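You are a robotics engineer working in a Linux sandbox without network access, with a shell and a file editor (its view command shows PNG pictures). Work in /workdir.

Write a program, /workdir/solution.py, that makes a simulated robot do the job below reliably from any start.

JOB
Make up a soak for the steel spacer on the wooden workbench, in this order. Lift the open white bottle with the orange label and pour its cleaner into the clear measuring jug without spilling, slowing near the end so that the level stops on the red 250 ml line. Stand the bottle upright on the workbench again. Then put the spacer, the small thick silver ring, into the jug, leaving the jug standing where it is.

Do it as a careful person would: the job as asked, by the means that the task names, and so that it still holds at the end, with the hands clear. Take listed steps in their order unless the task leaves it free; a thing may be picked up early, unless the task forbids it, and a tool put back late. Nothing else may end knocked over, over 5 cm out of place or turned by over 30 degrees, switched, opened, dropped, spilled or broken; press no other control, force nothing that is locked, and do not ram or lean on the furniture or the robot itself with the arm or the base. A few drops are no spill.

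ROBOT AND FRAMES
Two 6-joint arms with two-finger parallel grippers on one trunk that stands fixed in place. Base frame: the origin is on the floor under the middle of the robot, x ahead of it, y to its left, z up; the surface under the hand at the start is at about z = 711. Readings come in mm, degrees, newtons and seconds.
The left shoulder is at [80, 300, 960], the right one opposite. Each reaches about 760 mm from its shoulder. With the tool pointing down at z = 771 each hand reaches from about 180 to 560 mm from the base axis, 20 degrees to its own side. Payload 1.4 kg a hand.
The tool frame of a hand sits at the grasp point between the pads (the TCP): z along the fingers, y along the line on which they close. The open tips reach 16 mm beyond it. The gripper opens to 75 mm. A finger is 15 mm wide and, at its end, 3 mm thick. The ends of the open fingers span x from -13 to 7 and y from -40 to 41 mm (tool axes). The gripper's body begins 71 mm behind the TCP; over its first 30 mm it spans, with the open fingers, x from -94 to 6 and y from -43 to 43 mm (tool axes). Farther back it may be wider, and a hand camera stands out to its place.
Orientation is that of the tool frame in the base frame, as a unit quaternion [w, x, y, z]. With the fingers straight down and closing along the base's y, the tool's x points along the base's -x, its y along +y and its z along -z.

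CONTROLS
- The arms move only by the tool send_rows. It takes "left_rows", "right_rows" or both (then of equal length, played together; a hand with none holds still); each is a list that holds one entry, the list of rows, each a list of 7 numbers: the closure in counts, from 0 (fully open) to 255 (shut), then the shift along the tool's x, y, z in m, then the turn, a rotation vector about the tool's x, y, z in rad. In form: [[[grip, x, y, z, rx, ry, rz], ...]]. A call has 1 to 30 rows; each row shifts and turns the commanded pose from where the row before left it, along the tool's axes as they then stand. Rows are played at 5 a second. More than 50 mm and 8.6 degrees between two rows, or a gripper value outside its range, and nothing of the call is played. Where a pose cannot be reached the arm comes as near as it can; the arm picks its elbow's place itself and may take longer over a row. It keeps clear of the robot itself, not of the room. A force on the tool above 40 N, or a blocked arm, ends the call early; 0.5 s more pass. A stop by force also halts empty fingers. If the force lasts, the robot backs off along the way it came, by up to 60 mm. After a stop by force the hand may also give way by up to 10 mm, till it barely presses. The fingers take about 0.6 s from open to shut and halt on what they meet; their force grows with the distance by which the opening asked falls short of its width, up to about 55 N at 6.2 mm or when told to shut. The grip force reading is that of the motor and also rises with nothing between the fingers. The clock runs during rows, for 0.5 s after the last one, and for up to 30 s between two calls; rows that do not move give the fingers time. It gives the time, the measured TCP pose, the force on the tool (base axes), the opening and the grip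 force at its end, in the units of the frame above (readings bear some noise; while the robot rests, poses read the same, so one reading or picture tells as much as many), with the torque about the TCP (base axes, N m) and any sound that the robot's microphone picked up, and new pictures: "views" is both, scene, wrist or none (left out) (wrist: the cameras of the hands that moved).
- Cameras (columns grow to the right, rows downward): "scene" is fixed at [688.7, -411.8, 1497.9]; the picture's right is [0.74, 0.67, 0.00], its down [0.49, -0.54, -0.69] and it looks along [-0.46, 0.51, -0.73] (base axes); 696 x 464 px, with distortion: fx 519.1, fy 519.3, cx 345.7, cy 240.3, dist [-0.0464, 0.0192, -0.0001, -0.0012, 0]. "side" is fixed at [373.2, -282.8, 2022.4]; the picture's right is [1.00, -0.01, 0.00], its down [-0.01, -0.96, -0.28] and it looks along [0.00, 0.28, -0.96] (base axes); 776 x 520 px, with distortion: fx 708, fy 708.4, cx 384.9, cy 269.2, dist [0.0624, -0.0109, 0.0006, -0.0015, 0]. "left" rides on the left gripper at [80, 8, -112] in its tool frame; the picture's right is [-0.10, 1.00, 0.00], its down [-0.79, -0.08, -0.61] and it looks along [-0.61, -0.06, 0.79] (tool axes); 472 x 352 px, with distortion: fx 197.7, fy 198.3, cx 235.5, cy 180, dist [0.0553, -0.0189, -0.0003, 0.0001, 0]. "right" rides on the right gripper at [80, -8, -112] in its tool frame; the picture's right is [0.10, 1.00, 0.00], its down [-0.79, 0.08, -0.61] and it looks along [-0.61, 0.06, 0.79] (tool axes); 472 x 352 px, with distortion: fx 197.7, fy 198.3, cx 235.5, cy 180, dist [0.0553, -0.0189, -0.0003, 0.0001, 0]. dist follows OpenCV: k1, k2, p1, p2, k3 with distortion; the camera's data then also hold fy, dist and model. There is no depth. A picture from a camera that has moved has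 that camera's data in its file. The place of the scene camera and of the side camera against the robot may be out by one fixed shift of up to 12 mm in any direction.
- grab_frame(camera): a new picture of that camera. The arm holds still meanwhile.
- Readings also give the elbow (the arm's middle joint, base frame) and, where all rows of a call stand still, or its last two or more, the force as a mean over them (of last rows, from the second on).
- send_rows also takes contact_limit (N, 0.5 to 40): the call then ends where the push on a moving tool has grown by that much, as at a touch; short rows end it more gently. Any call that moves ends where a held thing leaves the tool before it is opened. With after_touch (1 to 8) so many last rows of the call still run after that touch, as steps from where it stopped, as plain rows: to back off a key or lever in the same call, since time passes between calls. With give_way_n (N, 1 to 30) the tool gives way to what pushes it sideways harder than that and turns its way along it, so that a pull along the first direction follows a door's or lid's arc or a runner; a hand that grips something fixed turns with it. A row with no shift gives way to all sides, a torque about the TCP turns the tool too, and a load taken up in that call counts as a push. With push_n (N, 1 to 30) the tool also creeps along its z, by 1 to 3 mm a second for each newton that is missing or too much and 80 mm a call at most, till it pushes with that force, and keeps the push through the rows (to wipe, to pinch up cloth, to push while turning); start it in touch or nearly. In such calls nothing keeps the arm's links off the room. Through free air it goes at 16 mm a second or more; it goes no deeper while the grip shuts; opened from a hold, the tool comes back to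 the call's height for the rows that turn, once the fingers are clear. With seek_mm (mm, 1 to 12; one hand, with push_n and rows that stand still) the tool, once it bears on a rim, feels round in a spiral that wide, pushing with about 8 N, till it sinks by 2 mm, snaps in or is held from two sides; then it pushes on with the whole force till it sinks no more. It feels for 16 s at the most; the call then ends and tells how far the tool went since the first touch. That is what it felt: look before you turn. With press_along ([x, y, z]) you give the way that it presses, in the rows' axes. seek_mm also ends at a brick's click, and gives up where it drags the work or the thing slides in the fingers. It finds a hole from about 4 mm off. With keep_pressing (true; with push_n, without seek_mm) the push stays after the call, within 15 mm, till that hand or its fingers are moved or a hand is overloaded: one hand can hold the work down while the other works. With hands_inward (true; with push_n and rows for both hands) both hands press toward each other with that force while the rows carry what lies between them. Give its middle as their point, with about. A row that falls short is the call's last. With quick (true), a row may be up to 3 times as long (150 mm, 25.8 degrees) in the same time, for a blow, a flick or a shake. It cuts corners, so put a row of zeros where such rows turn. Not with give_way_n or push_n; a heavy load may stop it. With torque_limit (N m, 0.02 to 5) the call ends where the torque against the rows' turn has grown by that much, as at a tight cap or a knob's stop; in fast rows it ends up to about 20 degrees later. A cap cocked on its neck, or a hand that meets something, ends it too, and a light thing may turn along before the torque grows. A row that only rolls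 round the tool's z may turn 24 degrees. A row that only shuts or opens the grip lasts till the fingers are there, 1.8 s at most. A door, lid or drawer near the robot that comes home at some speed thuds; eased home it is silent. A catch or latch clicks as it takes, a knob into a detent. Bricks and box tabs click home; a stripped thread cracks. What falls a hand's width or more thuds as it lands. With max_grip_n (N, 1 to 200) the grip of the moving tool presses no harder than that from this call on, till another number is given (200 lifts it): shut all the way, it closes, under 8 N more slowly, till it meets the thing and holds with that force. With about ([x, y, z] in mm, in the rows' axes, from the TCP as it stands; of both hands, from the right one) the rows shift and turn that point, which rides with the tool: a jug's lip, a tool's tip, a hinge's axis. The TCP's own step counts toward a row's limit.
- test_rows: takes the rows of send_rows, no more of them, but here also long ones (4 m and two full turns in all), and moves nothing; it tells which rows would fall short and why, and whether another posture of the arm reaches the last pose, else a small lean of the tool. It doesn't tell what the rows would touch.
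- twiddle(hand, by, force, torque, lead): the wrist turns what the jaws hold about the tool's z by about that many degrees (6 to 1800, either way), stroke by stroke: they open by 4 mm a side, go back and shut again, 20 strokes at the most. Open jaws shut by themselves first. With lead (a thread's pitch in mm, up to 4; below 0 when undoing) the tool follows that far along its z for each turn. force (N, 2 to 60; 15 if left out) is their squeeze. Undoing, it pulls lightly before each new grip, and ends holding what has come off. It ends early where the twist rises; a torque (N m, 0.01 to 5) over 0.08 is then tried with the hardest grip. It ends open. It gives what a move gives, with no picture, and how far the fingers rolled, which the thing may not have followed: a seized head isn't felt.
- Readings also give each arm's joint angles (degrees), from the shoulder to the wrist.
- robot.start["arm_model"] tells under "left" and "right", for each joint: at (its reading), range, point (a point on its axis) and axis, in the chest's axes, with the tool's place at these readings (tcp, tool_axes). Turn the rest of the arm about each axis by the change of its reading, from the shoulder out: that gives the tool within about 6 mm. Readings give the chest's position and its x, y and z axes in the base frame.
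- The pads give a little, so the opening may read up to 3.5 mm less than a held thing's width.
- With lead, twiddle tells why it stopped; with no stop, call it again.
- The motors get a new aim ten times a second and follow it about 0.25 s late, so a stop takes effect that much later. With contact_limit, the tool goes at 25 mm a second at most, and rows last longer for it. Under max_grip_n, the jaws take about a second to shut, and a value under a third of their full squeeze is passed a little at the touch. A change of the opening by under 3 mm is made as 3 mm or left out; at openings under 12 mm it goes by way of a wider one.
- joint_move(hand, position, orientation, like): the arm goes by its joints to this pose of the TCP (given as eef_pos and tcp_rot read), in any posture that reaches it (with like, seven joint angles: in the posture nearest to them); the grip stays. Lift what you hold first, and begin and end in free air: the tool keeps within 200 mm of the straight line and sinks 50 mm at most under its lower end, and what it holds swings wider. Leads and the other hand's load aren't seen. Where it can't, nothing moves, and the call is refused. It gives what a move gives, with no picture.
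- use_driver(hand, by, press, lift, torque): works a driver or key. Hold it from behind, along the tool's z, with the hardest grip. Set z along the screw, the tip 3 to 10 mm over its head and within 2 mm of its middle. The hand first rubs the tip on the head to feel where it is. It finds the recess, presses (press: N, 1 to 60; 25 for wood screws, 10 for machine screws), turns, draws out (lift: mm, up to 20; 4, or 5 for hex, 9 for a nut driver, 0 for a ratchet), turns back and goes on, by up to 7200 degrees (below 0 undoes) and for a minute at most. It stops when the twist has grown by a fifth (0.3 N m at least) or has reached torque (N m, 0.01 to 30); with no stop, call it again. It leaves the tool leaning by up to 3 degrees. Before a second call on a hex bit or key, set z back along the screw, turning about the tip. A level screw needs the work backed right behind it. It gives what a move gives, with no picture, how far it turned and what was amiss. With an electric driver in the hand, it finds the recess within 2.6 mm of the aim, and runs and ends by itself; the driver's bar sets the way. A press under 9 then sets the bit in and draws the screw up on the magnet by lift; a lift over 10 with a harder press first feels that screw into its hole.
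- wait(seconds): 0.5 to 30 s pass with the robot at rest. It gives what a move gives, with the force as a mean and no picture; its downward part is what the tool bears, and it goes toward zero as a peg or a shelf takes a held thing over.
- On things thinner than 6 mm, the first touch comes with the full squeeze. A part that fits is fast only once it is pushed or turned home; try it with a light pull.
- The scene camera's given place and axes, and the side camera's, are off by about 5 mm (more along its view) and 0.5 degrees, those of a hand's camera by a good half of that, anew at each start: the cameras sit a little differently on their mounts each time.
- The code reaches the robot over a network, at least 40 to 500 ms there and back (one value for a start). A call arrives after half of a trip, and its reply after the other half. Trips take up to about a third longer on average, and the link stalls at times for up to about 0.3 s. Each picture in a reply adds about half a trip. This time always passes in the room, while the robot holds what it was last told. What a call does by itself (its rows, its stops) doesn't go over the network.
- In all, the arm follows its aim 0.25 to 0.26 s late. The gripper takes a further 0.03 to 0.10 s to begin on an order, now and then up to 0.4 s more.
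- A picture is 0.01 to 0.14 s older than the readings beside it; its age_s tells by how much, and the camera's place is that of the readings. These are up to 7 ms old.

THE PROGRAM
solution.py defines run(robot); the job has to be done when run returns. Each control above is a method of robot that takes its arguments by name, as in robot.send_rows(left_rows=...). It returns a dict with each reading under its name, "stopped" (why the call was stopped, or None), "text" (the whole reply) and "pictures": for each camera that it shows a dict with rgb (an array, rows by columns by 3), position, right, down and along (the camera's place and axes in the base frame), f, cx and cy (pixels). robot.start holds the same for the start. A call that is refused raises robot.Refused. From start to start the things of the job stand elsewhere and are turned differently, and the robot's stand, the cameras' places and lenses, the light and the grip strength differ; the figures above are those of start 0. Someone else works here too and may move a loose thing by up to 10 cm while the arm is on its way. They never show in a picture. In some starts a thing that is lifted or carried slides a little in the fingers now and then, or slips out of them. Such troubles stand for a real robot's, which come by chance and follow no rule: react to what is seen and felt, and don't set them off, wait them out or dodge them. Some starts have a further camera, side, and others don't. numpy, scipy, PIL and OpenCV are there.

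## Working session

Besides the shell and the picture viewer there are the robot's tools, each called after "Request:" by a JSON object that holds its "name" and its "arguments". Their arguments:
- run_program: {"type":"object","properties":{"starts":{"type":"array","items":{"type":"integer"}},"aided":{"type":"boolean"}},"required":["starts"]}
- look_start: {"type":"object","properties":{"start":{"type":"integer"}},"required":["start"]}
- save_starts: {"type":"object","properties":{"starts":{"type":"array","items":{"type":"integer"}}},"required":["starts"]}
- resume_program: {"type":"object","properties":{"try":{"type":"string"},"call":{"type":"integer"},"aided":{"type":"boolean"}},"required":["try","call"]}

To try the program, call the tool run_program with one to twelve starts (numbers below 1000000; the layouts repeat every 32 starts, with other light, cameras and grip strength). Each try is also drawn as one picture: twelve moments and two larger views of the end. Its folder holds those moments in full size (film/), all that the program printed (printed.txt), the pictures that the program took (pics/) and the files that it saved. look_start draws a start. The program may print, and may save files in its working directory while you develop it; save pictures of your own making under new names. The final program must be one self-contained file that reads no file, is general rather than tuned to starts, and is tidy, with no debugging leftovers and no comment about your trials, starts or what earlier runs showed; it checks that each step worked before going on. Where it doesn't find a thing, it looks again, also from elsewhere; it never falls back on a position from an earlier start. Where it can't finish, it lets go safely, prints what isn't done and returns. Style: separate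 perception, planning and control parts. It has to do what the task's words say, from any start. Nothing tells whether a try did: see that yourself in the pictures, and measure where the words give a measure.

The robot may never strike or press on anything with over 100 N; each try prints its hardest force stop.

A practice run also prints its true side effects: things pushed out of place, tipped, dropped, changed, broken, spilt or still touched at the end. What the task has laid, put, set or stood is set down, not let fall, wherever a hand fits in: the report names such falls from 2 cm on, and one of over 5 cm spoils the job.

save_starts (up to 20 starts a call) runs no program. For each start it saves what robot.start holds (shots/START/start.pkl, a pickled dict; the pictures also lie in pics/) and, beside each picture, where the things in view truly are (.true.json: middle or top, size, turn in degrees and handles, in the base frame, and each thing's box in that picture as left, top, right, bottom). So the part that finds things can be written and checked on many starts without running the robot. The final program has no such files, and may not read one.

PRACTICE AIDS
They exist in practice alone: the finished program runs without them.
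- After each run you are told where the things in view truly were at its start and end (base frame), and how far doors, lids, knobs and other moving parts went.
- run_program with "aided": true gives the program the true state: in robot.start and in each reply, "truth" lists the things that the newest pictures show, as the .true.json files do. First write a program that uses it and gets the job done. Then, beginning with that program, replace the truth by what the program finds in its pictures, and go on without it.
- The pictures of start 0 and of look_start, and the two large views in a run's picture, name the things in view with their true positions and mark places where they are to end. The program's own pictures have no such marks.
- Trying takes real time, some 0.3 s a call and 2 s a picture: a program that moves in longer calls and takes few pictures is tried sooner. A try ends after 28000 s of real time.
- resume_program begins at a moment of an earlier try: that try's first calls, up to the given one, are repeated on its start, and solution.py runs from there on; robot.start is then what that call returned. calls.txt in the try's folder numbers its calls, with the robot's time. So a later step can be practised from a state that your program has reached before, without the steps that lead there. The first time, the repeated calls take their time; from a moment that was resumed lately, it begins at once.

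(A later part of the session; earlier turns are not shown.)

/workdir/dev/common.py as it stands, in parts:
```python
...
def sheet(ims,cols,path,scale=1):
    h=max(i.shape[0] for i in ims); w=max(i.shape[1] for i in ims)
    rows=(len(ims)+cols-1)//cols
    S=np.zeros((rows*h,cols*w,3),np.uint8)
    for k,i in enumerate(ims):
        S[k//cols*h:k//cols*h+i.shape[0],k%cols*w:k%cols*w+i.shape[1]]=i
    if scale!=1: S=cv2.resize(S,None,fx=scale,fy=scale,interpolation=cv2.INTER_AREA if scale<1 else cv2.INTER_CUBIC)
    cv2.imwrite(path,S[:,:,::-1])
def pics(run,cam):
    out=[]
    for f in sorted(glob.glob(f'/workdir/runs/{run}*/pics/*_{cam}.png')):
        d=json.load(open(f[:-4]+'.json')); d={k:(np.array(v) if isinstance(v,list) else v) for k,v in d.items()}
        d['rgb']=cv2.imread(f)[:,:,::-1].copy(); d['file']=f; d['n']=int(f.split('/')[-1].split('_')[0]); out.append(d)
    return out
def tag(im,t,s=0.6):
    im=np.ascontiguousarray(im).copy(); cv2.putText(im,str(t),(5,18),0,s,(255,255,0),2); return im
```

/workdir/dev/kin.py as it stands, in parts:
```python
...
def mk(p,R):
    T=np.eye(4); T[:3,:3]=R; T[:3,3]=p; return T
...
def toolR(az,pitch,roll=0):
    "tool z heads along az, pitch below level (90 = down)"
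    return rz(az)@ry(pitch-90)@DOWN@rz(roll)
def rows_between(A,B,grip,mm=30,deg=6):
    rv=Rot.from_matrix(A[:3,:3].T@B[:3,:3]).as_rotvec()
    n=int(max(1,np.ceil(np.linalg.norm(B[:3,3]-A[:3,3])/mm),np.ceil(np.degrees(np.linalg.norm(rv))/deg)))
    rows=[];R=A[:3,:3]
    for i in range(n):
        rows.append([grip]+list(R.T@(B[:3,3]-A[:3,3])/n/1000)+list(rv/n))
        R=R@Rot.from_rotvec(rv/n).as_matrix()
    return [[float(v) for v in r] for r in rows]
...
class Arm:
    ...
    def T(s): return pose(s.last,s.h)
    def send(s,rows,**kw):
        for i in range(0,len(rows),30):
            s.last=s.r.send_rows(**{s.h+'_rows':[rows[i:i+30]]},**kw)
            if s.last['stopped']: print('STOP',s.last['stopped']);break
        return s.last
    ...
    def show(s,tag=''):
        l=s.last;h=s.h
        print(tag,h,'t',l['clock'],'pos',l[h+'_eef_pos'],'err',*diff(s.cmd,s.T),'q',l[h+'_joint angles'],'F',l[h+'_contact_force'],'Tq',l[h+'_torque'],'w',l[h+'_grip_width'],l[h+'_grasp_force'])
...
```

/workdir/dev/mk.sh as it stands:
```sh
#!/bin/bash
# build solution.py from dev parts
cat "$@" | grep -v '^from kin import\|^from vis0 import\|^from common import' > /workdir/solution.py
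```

```bash
cd /workdir; sed -e "s/'size': \[[^]]*\], //g; s/'name': //g; s/, 'foot_top_z'.*//" runs/005_start26/printed.txt | cut -c1-200 | head -48; cd dev; python3 -c "
from common import *
d='../runs/005_start26/'
ims=[cv2.resize(cv2.imread(d+f'fit{i}.png')[:,:,::-1],(472,352),interpolation=cv2.INTER_AREA) for i in (1,3,4,7)]
P=pics('005','left')
ims+=[tag(p['rgb'][::-1,::-1],p['n']) for p in P[3:20:2][:7]+P[-1:]]
sheet(ims,4,'../v/a.png')"
```

```text
 right t 1.4 pos [498.1, -300.0, 986.2] err [ 1.8  0.  -3.8] [-0.   0.8  0.2] q [0.0, 29.8, 0.0, 65.2, 65.8, 89.9, -0.2] F [11.5, 0.4, 3.2] Tq [-0.06, 0.11, -0.04] w 75.0 0.1
 right t 3.4 pos [331.1, -402.1, 1019.5] err [ 1.1 -2.1 -0.5] [-0.3 -0.2 -0.4] q [-36.3, -12.5, 0.0, 112.0, 58.0, 49.9, -57.8] F [3.2, -2.8, 2.4] Tq [-0.1, 0.06, -0.06] w 75.0 0.1
 right t 4.9 pos [312.9, -336.2, 957.6] err [ 1.3 -3.4  3.6] [-0.8  0.1 -0.5] q [-37.4, -10.9, 0.0, 130.7, 56.2, 28.6, -85.9] F [0.8, -1.0, 1.7] Tq [-0.06, 0.13, -0.04] w 75.0 0.0
 right t 6.1 pos [313.6, -335.3, 877.3] err [ 2.  -2.5  3.3] [-0.8 -0.1 -0.2] q [-37.2, -1.6, 0.0, 143.2, 34.1, 28.6, -85.7] F [-0.8, -0.7, 2.7] Tq [0.01, 0.09, 0.0] w 75.0 0.1
see [-0.8  2.5 -0.2 -1.1  0.9 -5.4] 0.49 true-read [-1.8  0.2  4.7] [-2.4 -5.   0.2] in bottle [-101.7   -1.6   38. ] [-6.  -0.7 -0.1]
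 right t 8.1 pos [319.5, -317.8, 858.6] err [0.3 0.  2.6] [-0.2 -0.3 -0.1] q [-32.7, 3.3, 0.0, 143.9, 27.0, 28.6, -77.0] F [-1.8, 0.9, 1.5] Tq [0.01, 0.0, -0.02] w 75.0 0.1
see [-2.6  3.1  2.  -0.8  1.3 -5.2] 0.53 true-read [0.7 1.  5.2] [-2.5 -4.8  0.4] in bottle [-82.1   3.4  19.8] [ 0.3 -0.4  0.4]
 right t 9.2 pos [330.2, -309.8, 844.7] err [2.1 0.1 3.9] [ 0.1 -0.3 -0.1] q [-29.5, 5.5, 0.0, 146.3, 15.8, 29.4, -69.7] F [-0.3, -1.2, 0.9] Tq [0.08, 0.01, 0.08] w 75.0 0.1
see [-3.5  2.8  1.7 -1.1  1.4 -5.1] 0.49 true-read [0.9 0.4 5.5] [-2.2 -4.9  0.6] in bottle [-69.5  -0.5   6.2] [ 0.2 -0.5  0.3]
 right t 10.7 pos [351.2, -284.0, 838.3] err [ 2.1 -1.3  4.7] [ 0.3 -0.8 -0. ] q [-21.4, 6.3, 0.0, 149.4, -1.5, 32.5, -54.5] F [-1.7, -0.5, 3.3] Tq [0.02, 0.01, 0.07] w 75.0 0.1
see [-4.6  4.4 -4.5 -0.2  1.7 -4.4] 0.4 true-read [-2.5 -4.6  4. ] [-2.6 -3.9  1.1] in bottle [-42.3  -1.   -1.7] [0.3 0.6 0.5]
 right t 12.5 pos [375.8, -248.5, 836.2] err [0.1 1.2 1.7] [0.4 0.1 0.1] q [-11.8, 9.0, 0.0, 150.2, -16.9, 37.4, -39.6] F [-2.5, -0.7, 3.5] Tq [0.06, -0.02, 0.01] w 75.0 0.1
see [-6.7  1.3 -2.3 -1.6  2.9 -4.3] 0.2 true-read [-1.9 -2.5  4.4] [-1.6 -4.7  2.1] in bottle [ 2.8  3.  -3.4] [ 0.7 -0.9  1.3]
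 right t 13.4 pos [375.4, -252.3, 835.1] err [-0.9  1.6 -2.7] [0.6 0.5 0.3] q [-11.9, 8.5, 0.0, 150.2, -16.2, 38.9, -39.6] F [3.4, -2.2, -4.3] Tq [0.08, -0.14, 0.05] w 75.0 0.0
see [-5.8 -4.9  1.2  1.8  3.1 -3.6] 0.17 true-read [ 0.3  2.4 -9.3] [-3.9 -2.   2.6] in bottle [  4.8   2.3 -18.2] [1.  3.7 0.5]
grip right t 15.4 pos [375.9, -252.9, 835.6] err [-0.4  1.  -2.2] [0.2 0.2 0.3] q [-11.9, 8.2, 0.0, 150.4, -16.5, 39.2, -39.7] F [-0.4, 1.1, 0.4] Tq [0.09, -0.2, 0.03] w 59.2 55.0
[([379.0, -250.0, 836.0], 49.0, 1)]
see [-11.7  -4.6  -4.3   0.6   5.1  -4.5] 0.21 true-read [-2.6 -3.  -7.2] [-3.7 -3.7  4.5] in bottle [ -1.4   0.4 -15.6] [-0.7  2.6  2.3]
 right t 17.4 pos [357.0, -255.1, 853.9] err [-19.3  -1.2 -23.9] [-1.1  5.9 -1.3] q [-11.8, 0.1, 0.0, 148.4, -0.9, 42.1, -39.7] F [-3.4, 0.3, -9.4] Tq [0.05, -0.07, 0.06] w 59.2 55.2
wait right t 18.9 pos [357.1, -255.3, 854.0] err [-19.2  -1.4 -23.8] [-1.1  5.9 -1.3] q [-11.8, 0.1, 0.0, 148.4, -1.0, 42.1, -39.7] F [-0.8, 0.3, -8.5] Tq [0.06, -0.12, 0.03] w 59.2 54.2
[{'bath cleaner bottle', 'centre': [360.0, -253.0, 852.0], 'yaw': 48.0, 'tilt': 7
 left t 22.3 pos [377.6, 108.6, 897.5] err [ 2.6  0.7 -2.5] [0.3 0.2 0.7] q [20.5, 1.9, 0.0, 132.6, 5.2, 58.2, -31.8] F [5.2, 0.3, 2.1] Tq [0.04, 0.12, 0.02] w 75.0 0.0
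 left t 23.5 pos [382.4, 96.6, 832.7] err [ 3.2 -2.3  2.7] [ 0.5 -0.5  0.1] q [19.2, 15.9, 0.0, 145.3, -31.6, 52.0, -27.7] F [-1.5, 0.0, 4.3] Tq [0.08, 0.08, 0.02] w 75.0 0.1
 right t 24.4 pos [358.7, -256.9, 873.2] err [-17.6  -3.  -24.6] [-1.2  6.1 -1.5] q [-12.0, -3.3, 0.0, 145.6, 5.5, 42.2, -40.0] F [-1.4, 1.8, -9.2] Tq [0.03, -0.13, 0.01] w 59.2 54.2
 right t 28.0 pos [458.1, -159.9, 880.2] err [-21.5  -9.6 -29.3] [-2.4  6.7 -1.5] q [6.2, 16.8, 0.0, 122.9, -0.7, 46.8, -32.7] F [-7.8, -0.2, -5.5] Tq [0.01, -0.09, -0.07] w 59.2 53.9
[([460.0, -157.0, 879.0], 59.0, 5)] [ 459.1 -156.9  870.9]
 right t 30.3 pos [453.1, -160.1, 867.7] err [-26.7  -9.4 -40.2] [-1.8  8.6 -1.3] q [11.3, 15.7, 0.0, 122.0, 5.4, 59.4, -40.8] F [-0.3, -0.5, -9.0] Tq [0.17, 0.0, 0.02] w 59.2 54.6
[([455.0, -158.0, 866.0], 59.0, 17)] [ 454.5 -159.3  858. ]
 right t 32.6 pos [451.3, -150.2, 862.8] err [-25.8  -6.7 -34.7] [-1.4  8.3 -0.7] q [18.7, 15.1, 0.0, 122.0, 6.6, 73.6, -46.2] F [2.1, 0.4, -6.5] Tq [0.22, 0.12, -0.02] w 59.2 54.7
[([454.0, -148.0, 861.0], 58.0, 31)] [ 453.6 -151.6  853.3]
 right t 35.0 pos [449.9, -141.1, 857.8] err [-23.1  -9.1 -24.6] [-1.   6.8 -1.1] q [26.7, 16.3, 0.0, 122.6, 4.8, 89.6, -50.0] F [-2.2, -1.4, -3.6] Tq [0.2, 0.15, -0.04] w 59.2 54.9
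[([453.0, -139.0, 857.0], 52.0, 46)] [ 453.3 -144.5  849.2]
 right t 36.5 pos [448.2, -137.6, 854.4] err [-24.   -7.6 -27.5] [-0.7  7.1 -0.6] q [28.1, 17.0, 0.0, 122.6, 4.5, 92.0, -51.0] F [-5.0, -3.2, -4.9] Tq [0.32, 0.07, -0.08] w 59.2 54.8
48 read tilt 46.7 blue 13 [{'bath cleaner bottle', 'centre': [451.0, -135.0, 854.0], 'yaw': 52.0, 'tilt': 48
 right t 37.7 pos [448.7, -138.8, 853.0] err [-24.5  -6.3 -28.6] [-0.3  7.4  0.1] q [28.8, 17.5, 0.0, 122.7, 4.5, 93.8, -52.7] F [1.2, -1.1, -4.3] Tq [0.29, 0.3, 0.07] w 59.2 54.6
51 read tilt 49.1 blue 13 [{'bath cleaner bottle', 'centre': [452.0, -137.0, 852.0], 'yaw': 51.0, 'tilt': 51
 right t 39.0 pos [448.7, -140.6, 852.7] err [-25.3  -5.8 -28.7] [-0.   7.6  0.1] q [29.6, 17.8, 0.0, 122.7, 4.5, 96.2, -53.8] F [-1.4, -0.7, -3.6] Tq [0.32, 0.2, -0.07] w 59.2 54.0
54 read tilt 51.8 blue 18 [{'bath cleaner bottle', 'centre': [451.0, -138.0, 852.0], 'yaw': 50.0, 'tilt': 53
 right t 40.4 pos [449.3, -141.7, 853.2] err [-25.4  -4.9 -28.1] [0.2 7.5 0.1] q [30.5, 18.1, 0.0, 122.7, 4.4, 98.7, -55.1] F [-1.1, -1.3, -4.0] Tq [0.35, 0.26, -0.01] w 59.2 54.4
57 read tilt 54.5 blue 10 [{'bath cleaner bottle', 'centre': [452.0, -139.0, 852.0], 'yaw': 49.0, 'tilt': 56
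 right t 41.6 pos [450.4, -142.9, 852.7] err [-25.   -4.3 -28.6] [0.5 7.7 0.6] q [31.0, 18.7, 0.0, 122.7, 4.0, 100.7, -56.7] F [-1.4, -0.8, -4.5] Tq [0.33, 0.25, -0.02] w 59.2 54.4
60 read tilt 57.1 blue 20 [{'bath cleaner bottle', 'centre': [453.0, -141.0, 852.0], 'yaw': 48.0, 'tilt': 59
 right t 43.1 pos [450.8, -144.8, 853.2] err [-25.1  -4.7 -30.2] [0.2 7.4 0.4] q [32.0, 19.2, 0.0, 122.7, 3.8, 103.8, -57.9] F [-3.2, -2.5, -3.8] Tq [0.36, 0.23, 0.0] w 59.2 55.0
63 read tilt 60.5 blue 17 [{'bath cleaner bottle', 'centre': [454.0, -143.0, 852.0], 'yaw': 45.0, 'tilt': 62
 right t 44.5 pos [452.9, -145.1, 855.0] err [-23.5  -3.7 -30.5] [0.7 7.5 0.8] q [32.7, 19.7, 0.0, 122.4, 3.6, 106.0, -59.3] F [-1.5, -2.7, -3.8] Tq [0.29, 0.22, 0.0] w 59.2 54.8
66 read tilt 63.0 blue 27 [{'bath cleaner bottle', 'centre': [456.0, -143.0, 854.0], 'yaw': 44.0, 'tilt': 64
 right t 45.9 pos [453.5, -146.0, 857.1] err [-23.3  -3.6 -30.7] [0.6 7.2 0.6] q [33.7, 20.0, 0.0, 122.4, 3.3, 108.8, -60.6] F [-4.0, -3.0, -6.2] Tq [0.3, 0.12, -0.07] w 59.2 54.6
69 read tilt 66.1 blue 11 [{'bath cleaner bottle', 'centre': [457.0, -144.0, 857.0], 'yaw': 42.0, 'tilt': 67
```

View /workdir/v/a.png

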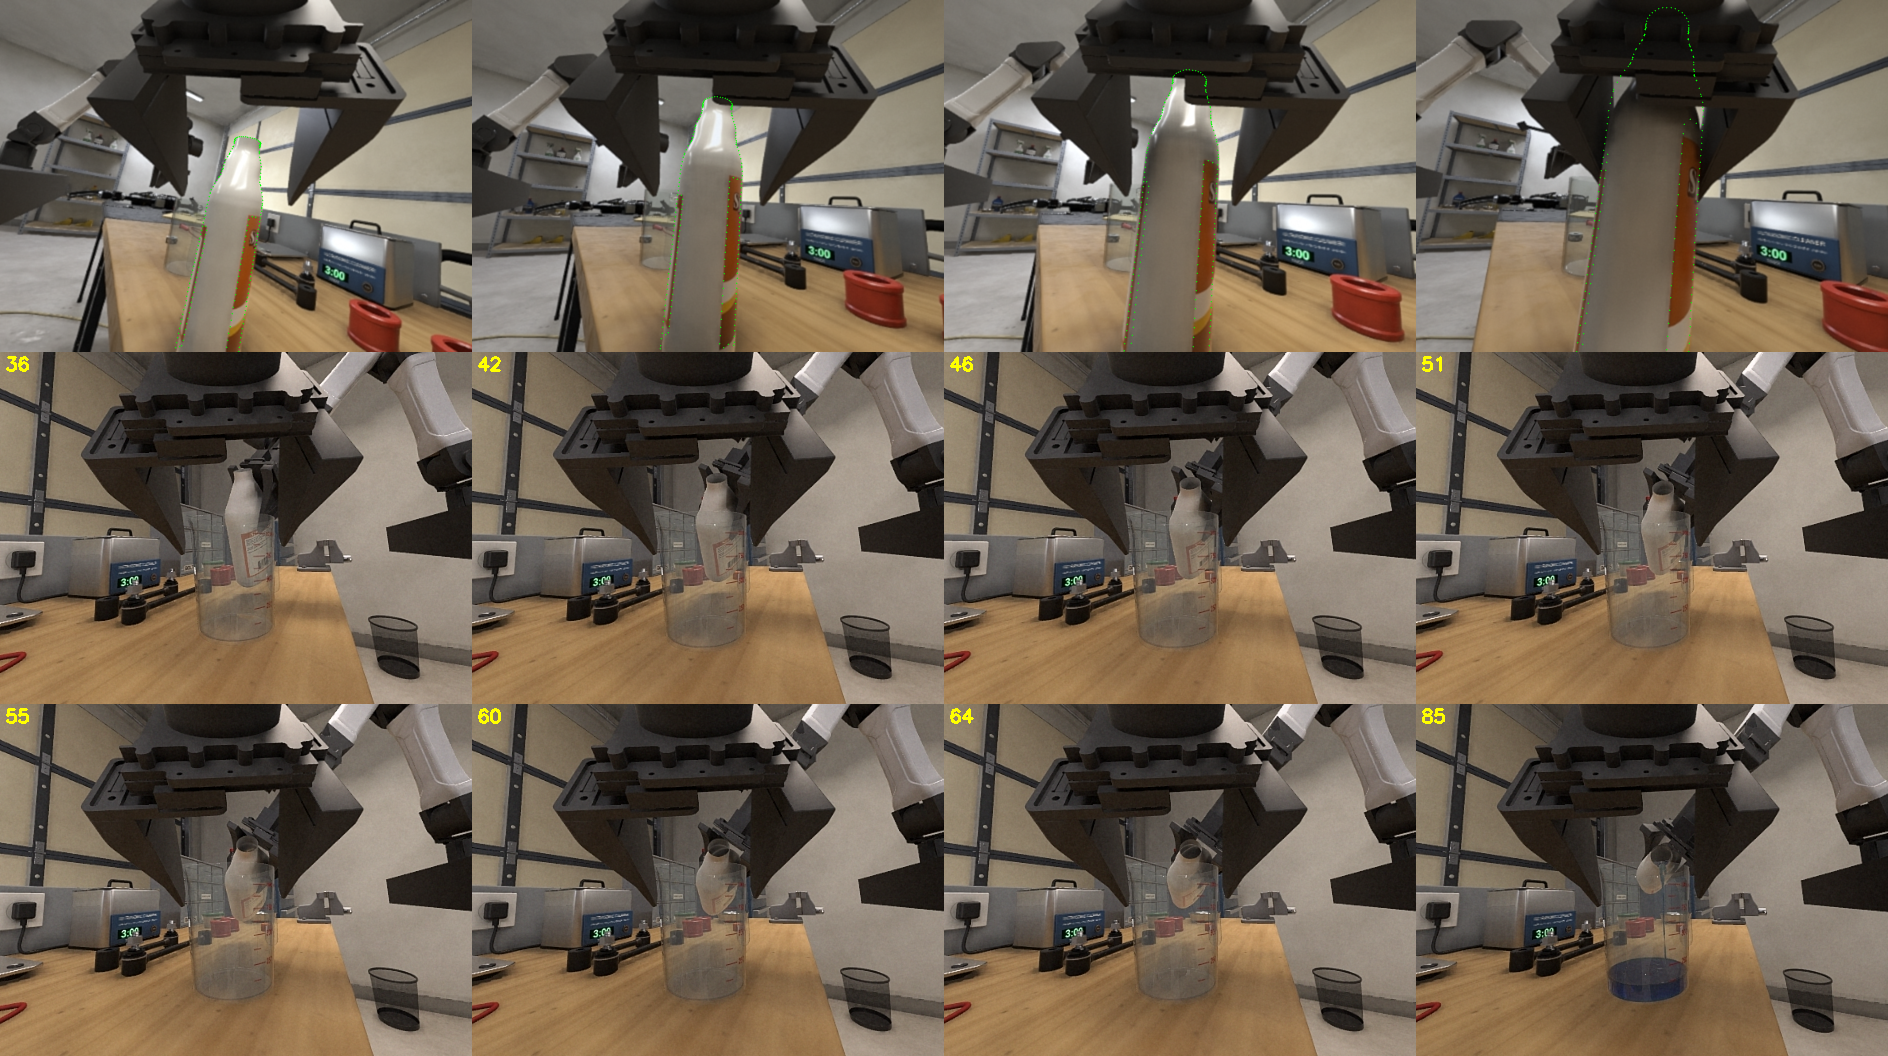

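```bash
cd /workdir/dev; python3 -c "
from common import *
P=pics('005','left')
ims=[tag(cv2.resize(p['rgb'][::-1,::-1][130:320,170:320],None,fx=2.6,fy=2.6,interpolation=cv2.INTER_CUBIC),p['n']) for p in P[-9:]]
for c in ('scene',):
  p=pics('005',c)[-1]; ims.append(cv2.resize(p['rgb'][210:400,270:420],None,fx=2.6,fy=2.6,interpolation=cv2.INTER_CUBIC))
sheet(ims,5,'../v/a.png')
sheet([pics('005',c)[-1]['rgb'] for c in ('scene','side','right')],3,'../v/b.png',0.85)
"; tail -22 ../runs/005_start26/calls.txt | tr '\n' ';'
```

```text
58 50.0 s grab_frame;59 51.4 s send_rows;60 51.4 s grab_frame;61 52.8 s send_rows;62 52.9 s grab_frame;63 54.1 s send_rows;64 54.1 s grab_frame;65 55.3 s send_rows;66 55.4 s grab_frame;67 56.9 s wait;68 57.0 s grab_frame;69 58.6 s wait;70 58.6 s grab_frame;71 60.2 s wait;72 60.2 s grab_frame;73 61.8 s wait;74 61.9 s grab_frame;75 63.4 s wait;76 63.5 s grab_frame;77 63.5 s grab_frame;78 63.6 s grab_frame;79 63.7 s grab_frame;
```

View /workdir/v/a.png

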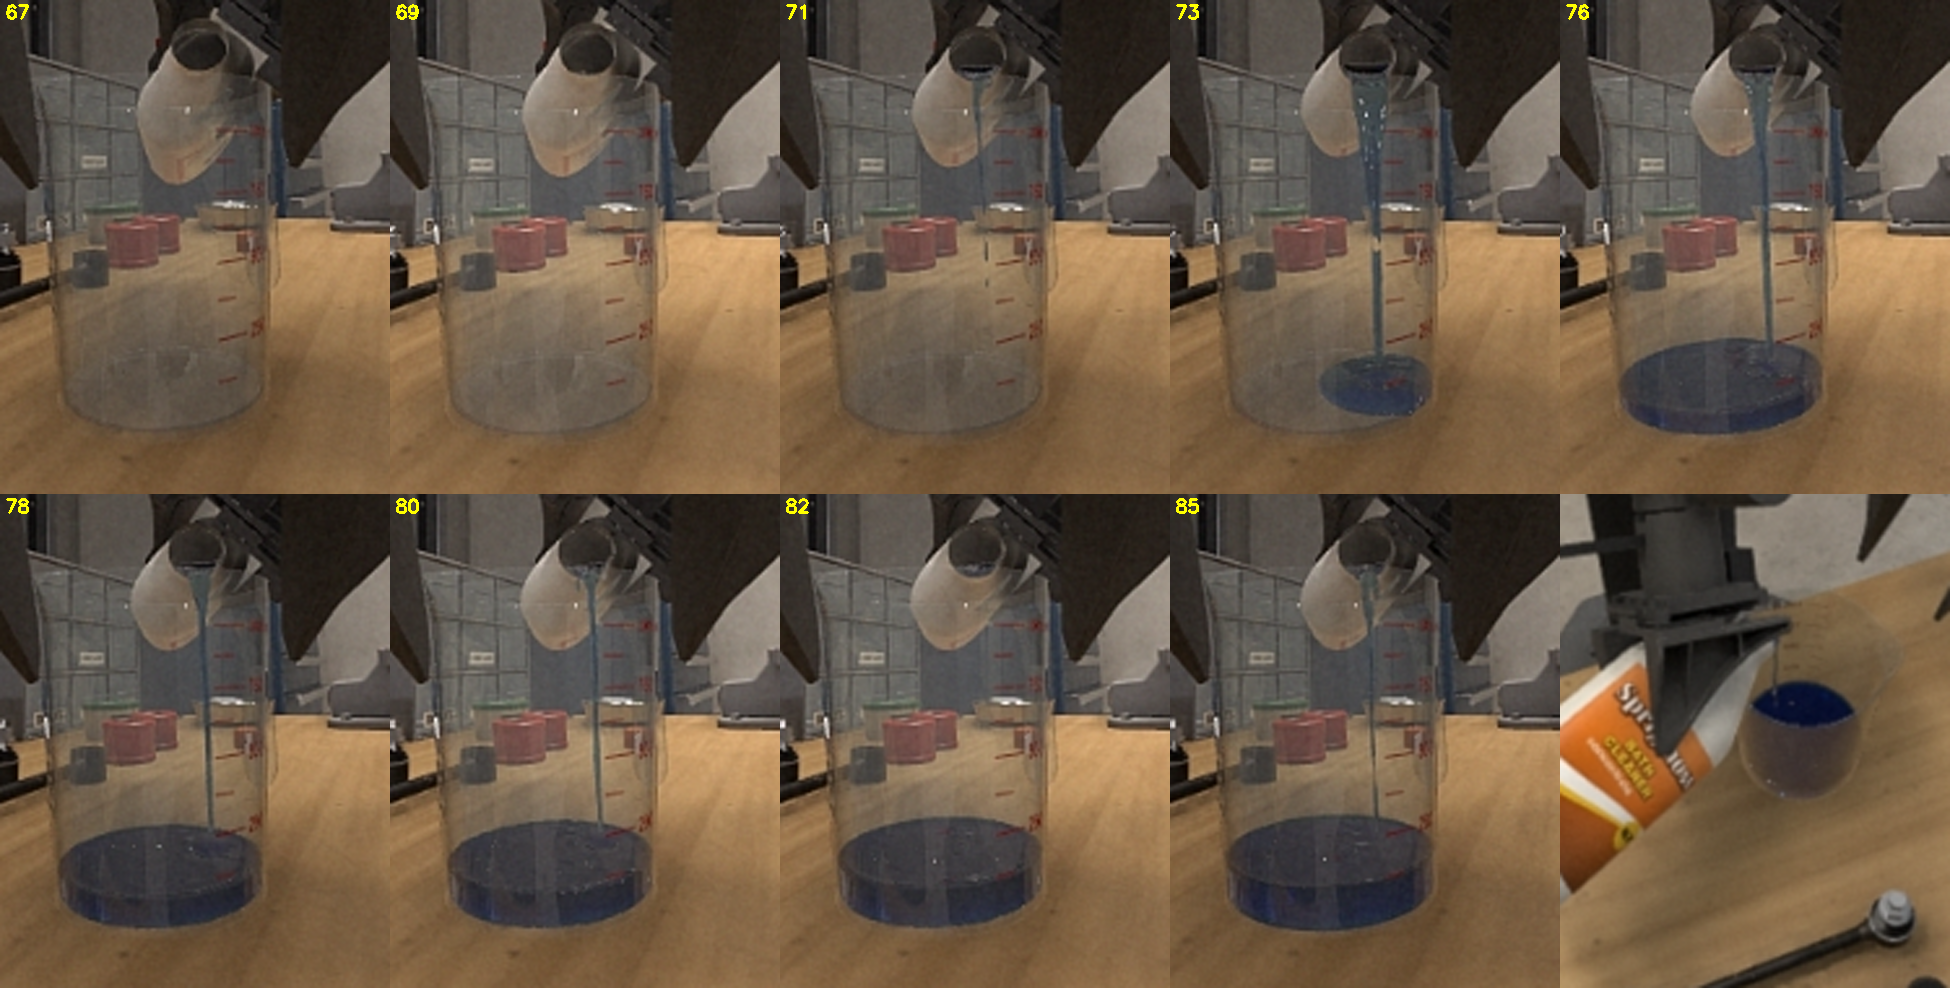

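View /workdir/v/b.png

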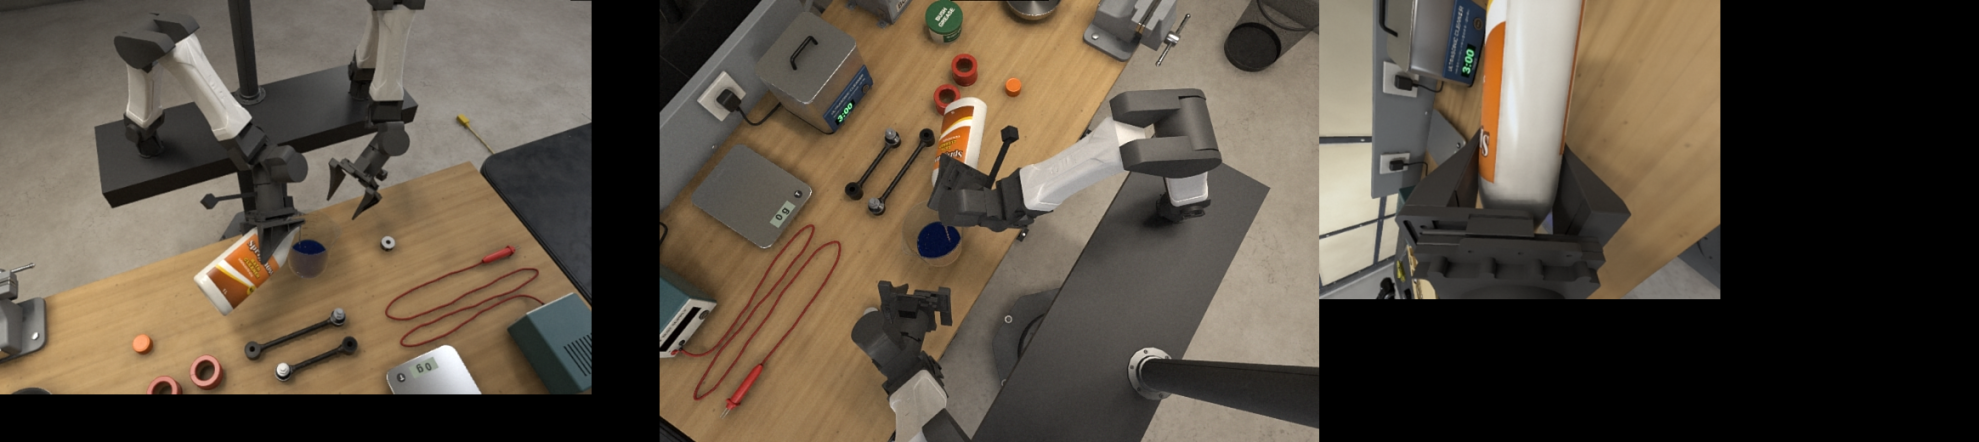

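```bash
cd /workdir/dev; cat > e4.py <<'E'
np.set_printoptions(precision=1,suppress=True,linewidth=200)
def sh3(x,y,z): return mk([x,y,z],np.eye(3))
inv=np.linalg.inv
def servo(A,T,n=2,**kw):
    off=getattr(A,'off',np.zeros(3))
    for i in range(n):
        A.send(rows_between(A.cmd,sh3(*off)@T,A.grip,kw.get('mm',15),4));A.cmd=sh3(*off)@T
        off=off+0.7*(T[:3,3]-A.T[:3,3])*(1 if np.linalg.norm(T[:3,3]-A.T[:3,3])<8 else 0)
    A.show()
def run(robot):
    Tr={t['name']:t for t in robot.start['truth']}
    j=Tr['measuring jug'];y=np.radians(j['yaw']);j=np.array(j['centre'][:2])-15*np.array([np.cos(y),np.sin(y)])
    s=np.array(Tr['thick steel spacer']['centre'])
    mode={9:(70,900),23:(70,750),21:(80,750),12:(60,750),25:(90,750)}[{403:9 if s[1]<174 else 12,394:23,530:21,343:25}[int(s[0])]]
    pitch,low=mode
    L=Arm(robot,'left')
    tr=lambda r:[(t['name'][:5],t['centre'],t['tilt']) for t in r['truth'] if 'jug' in t['name'] or 'spacer' in t['name']]
    az=np.degrees(np.arctan2(s[1]-300,s[0]-60));Rr=toolR(az,pitch)
    servo(L,mk([s[0],s[1],860],Rr),1,mm=30);servo(L,mk([s[0],s[1],790],Rr));robot.grab_frame(camera='left')
    servo(L,mk([s[0],s[1],735],Rr));robot.grab_frame(camera='left')
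    L.grip=255;L.send([[255,0,0,0,0,0,0]]*5);L.show('grip')
    servo(L,mk([s[0],s[1],900],Rr),1);print(tr(robot.grab_frame(camera='left')))
    az=np.degrees(np.arctan2(j[1]-300,j[0]-60));Rr=toolR(az,pitch);d=np.array([np.cos(np.radians(az)),np.sin(np.radians(az))])
    p=j+d*{70:-5,80:-15,60:5,90:-25}[pitch]
    for z in [900,850,810,790,785,780,775,770,765,760,755,750]:
        if z<low: break
        servo(L,mk([p[0],p[1],z],Rr),1);print(z,tr(robot.grab_frame(camera='left')))
    robot.grab_frame(camera='scene')
    L.grip=95;L.send([[95,0,0,0,0,0,0]]*5);L.show('open');print(L.last['text'][-200:])
    servo(L,mk([p[0],p[1],920],Rr),1);print(tr(robot.grab_frame(camera='left')))
E
./mk.sh kin.py e4.py
```

```text
(no output)
```

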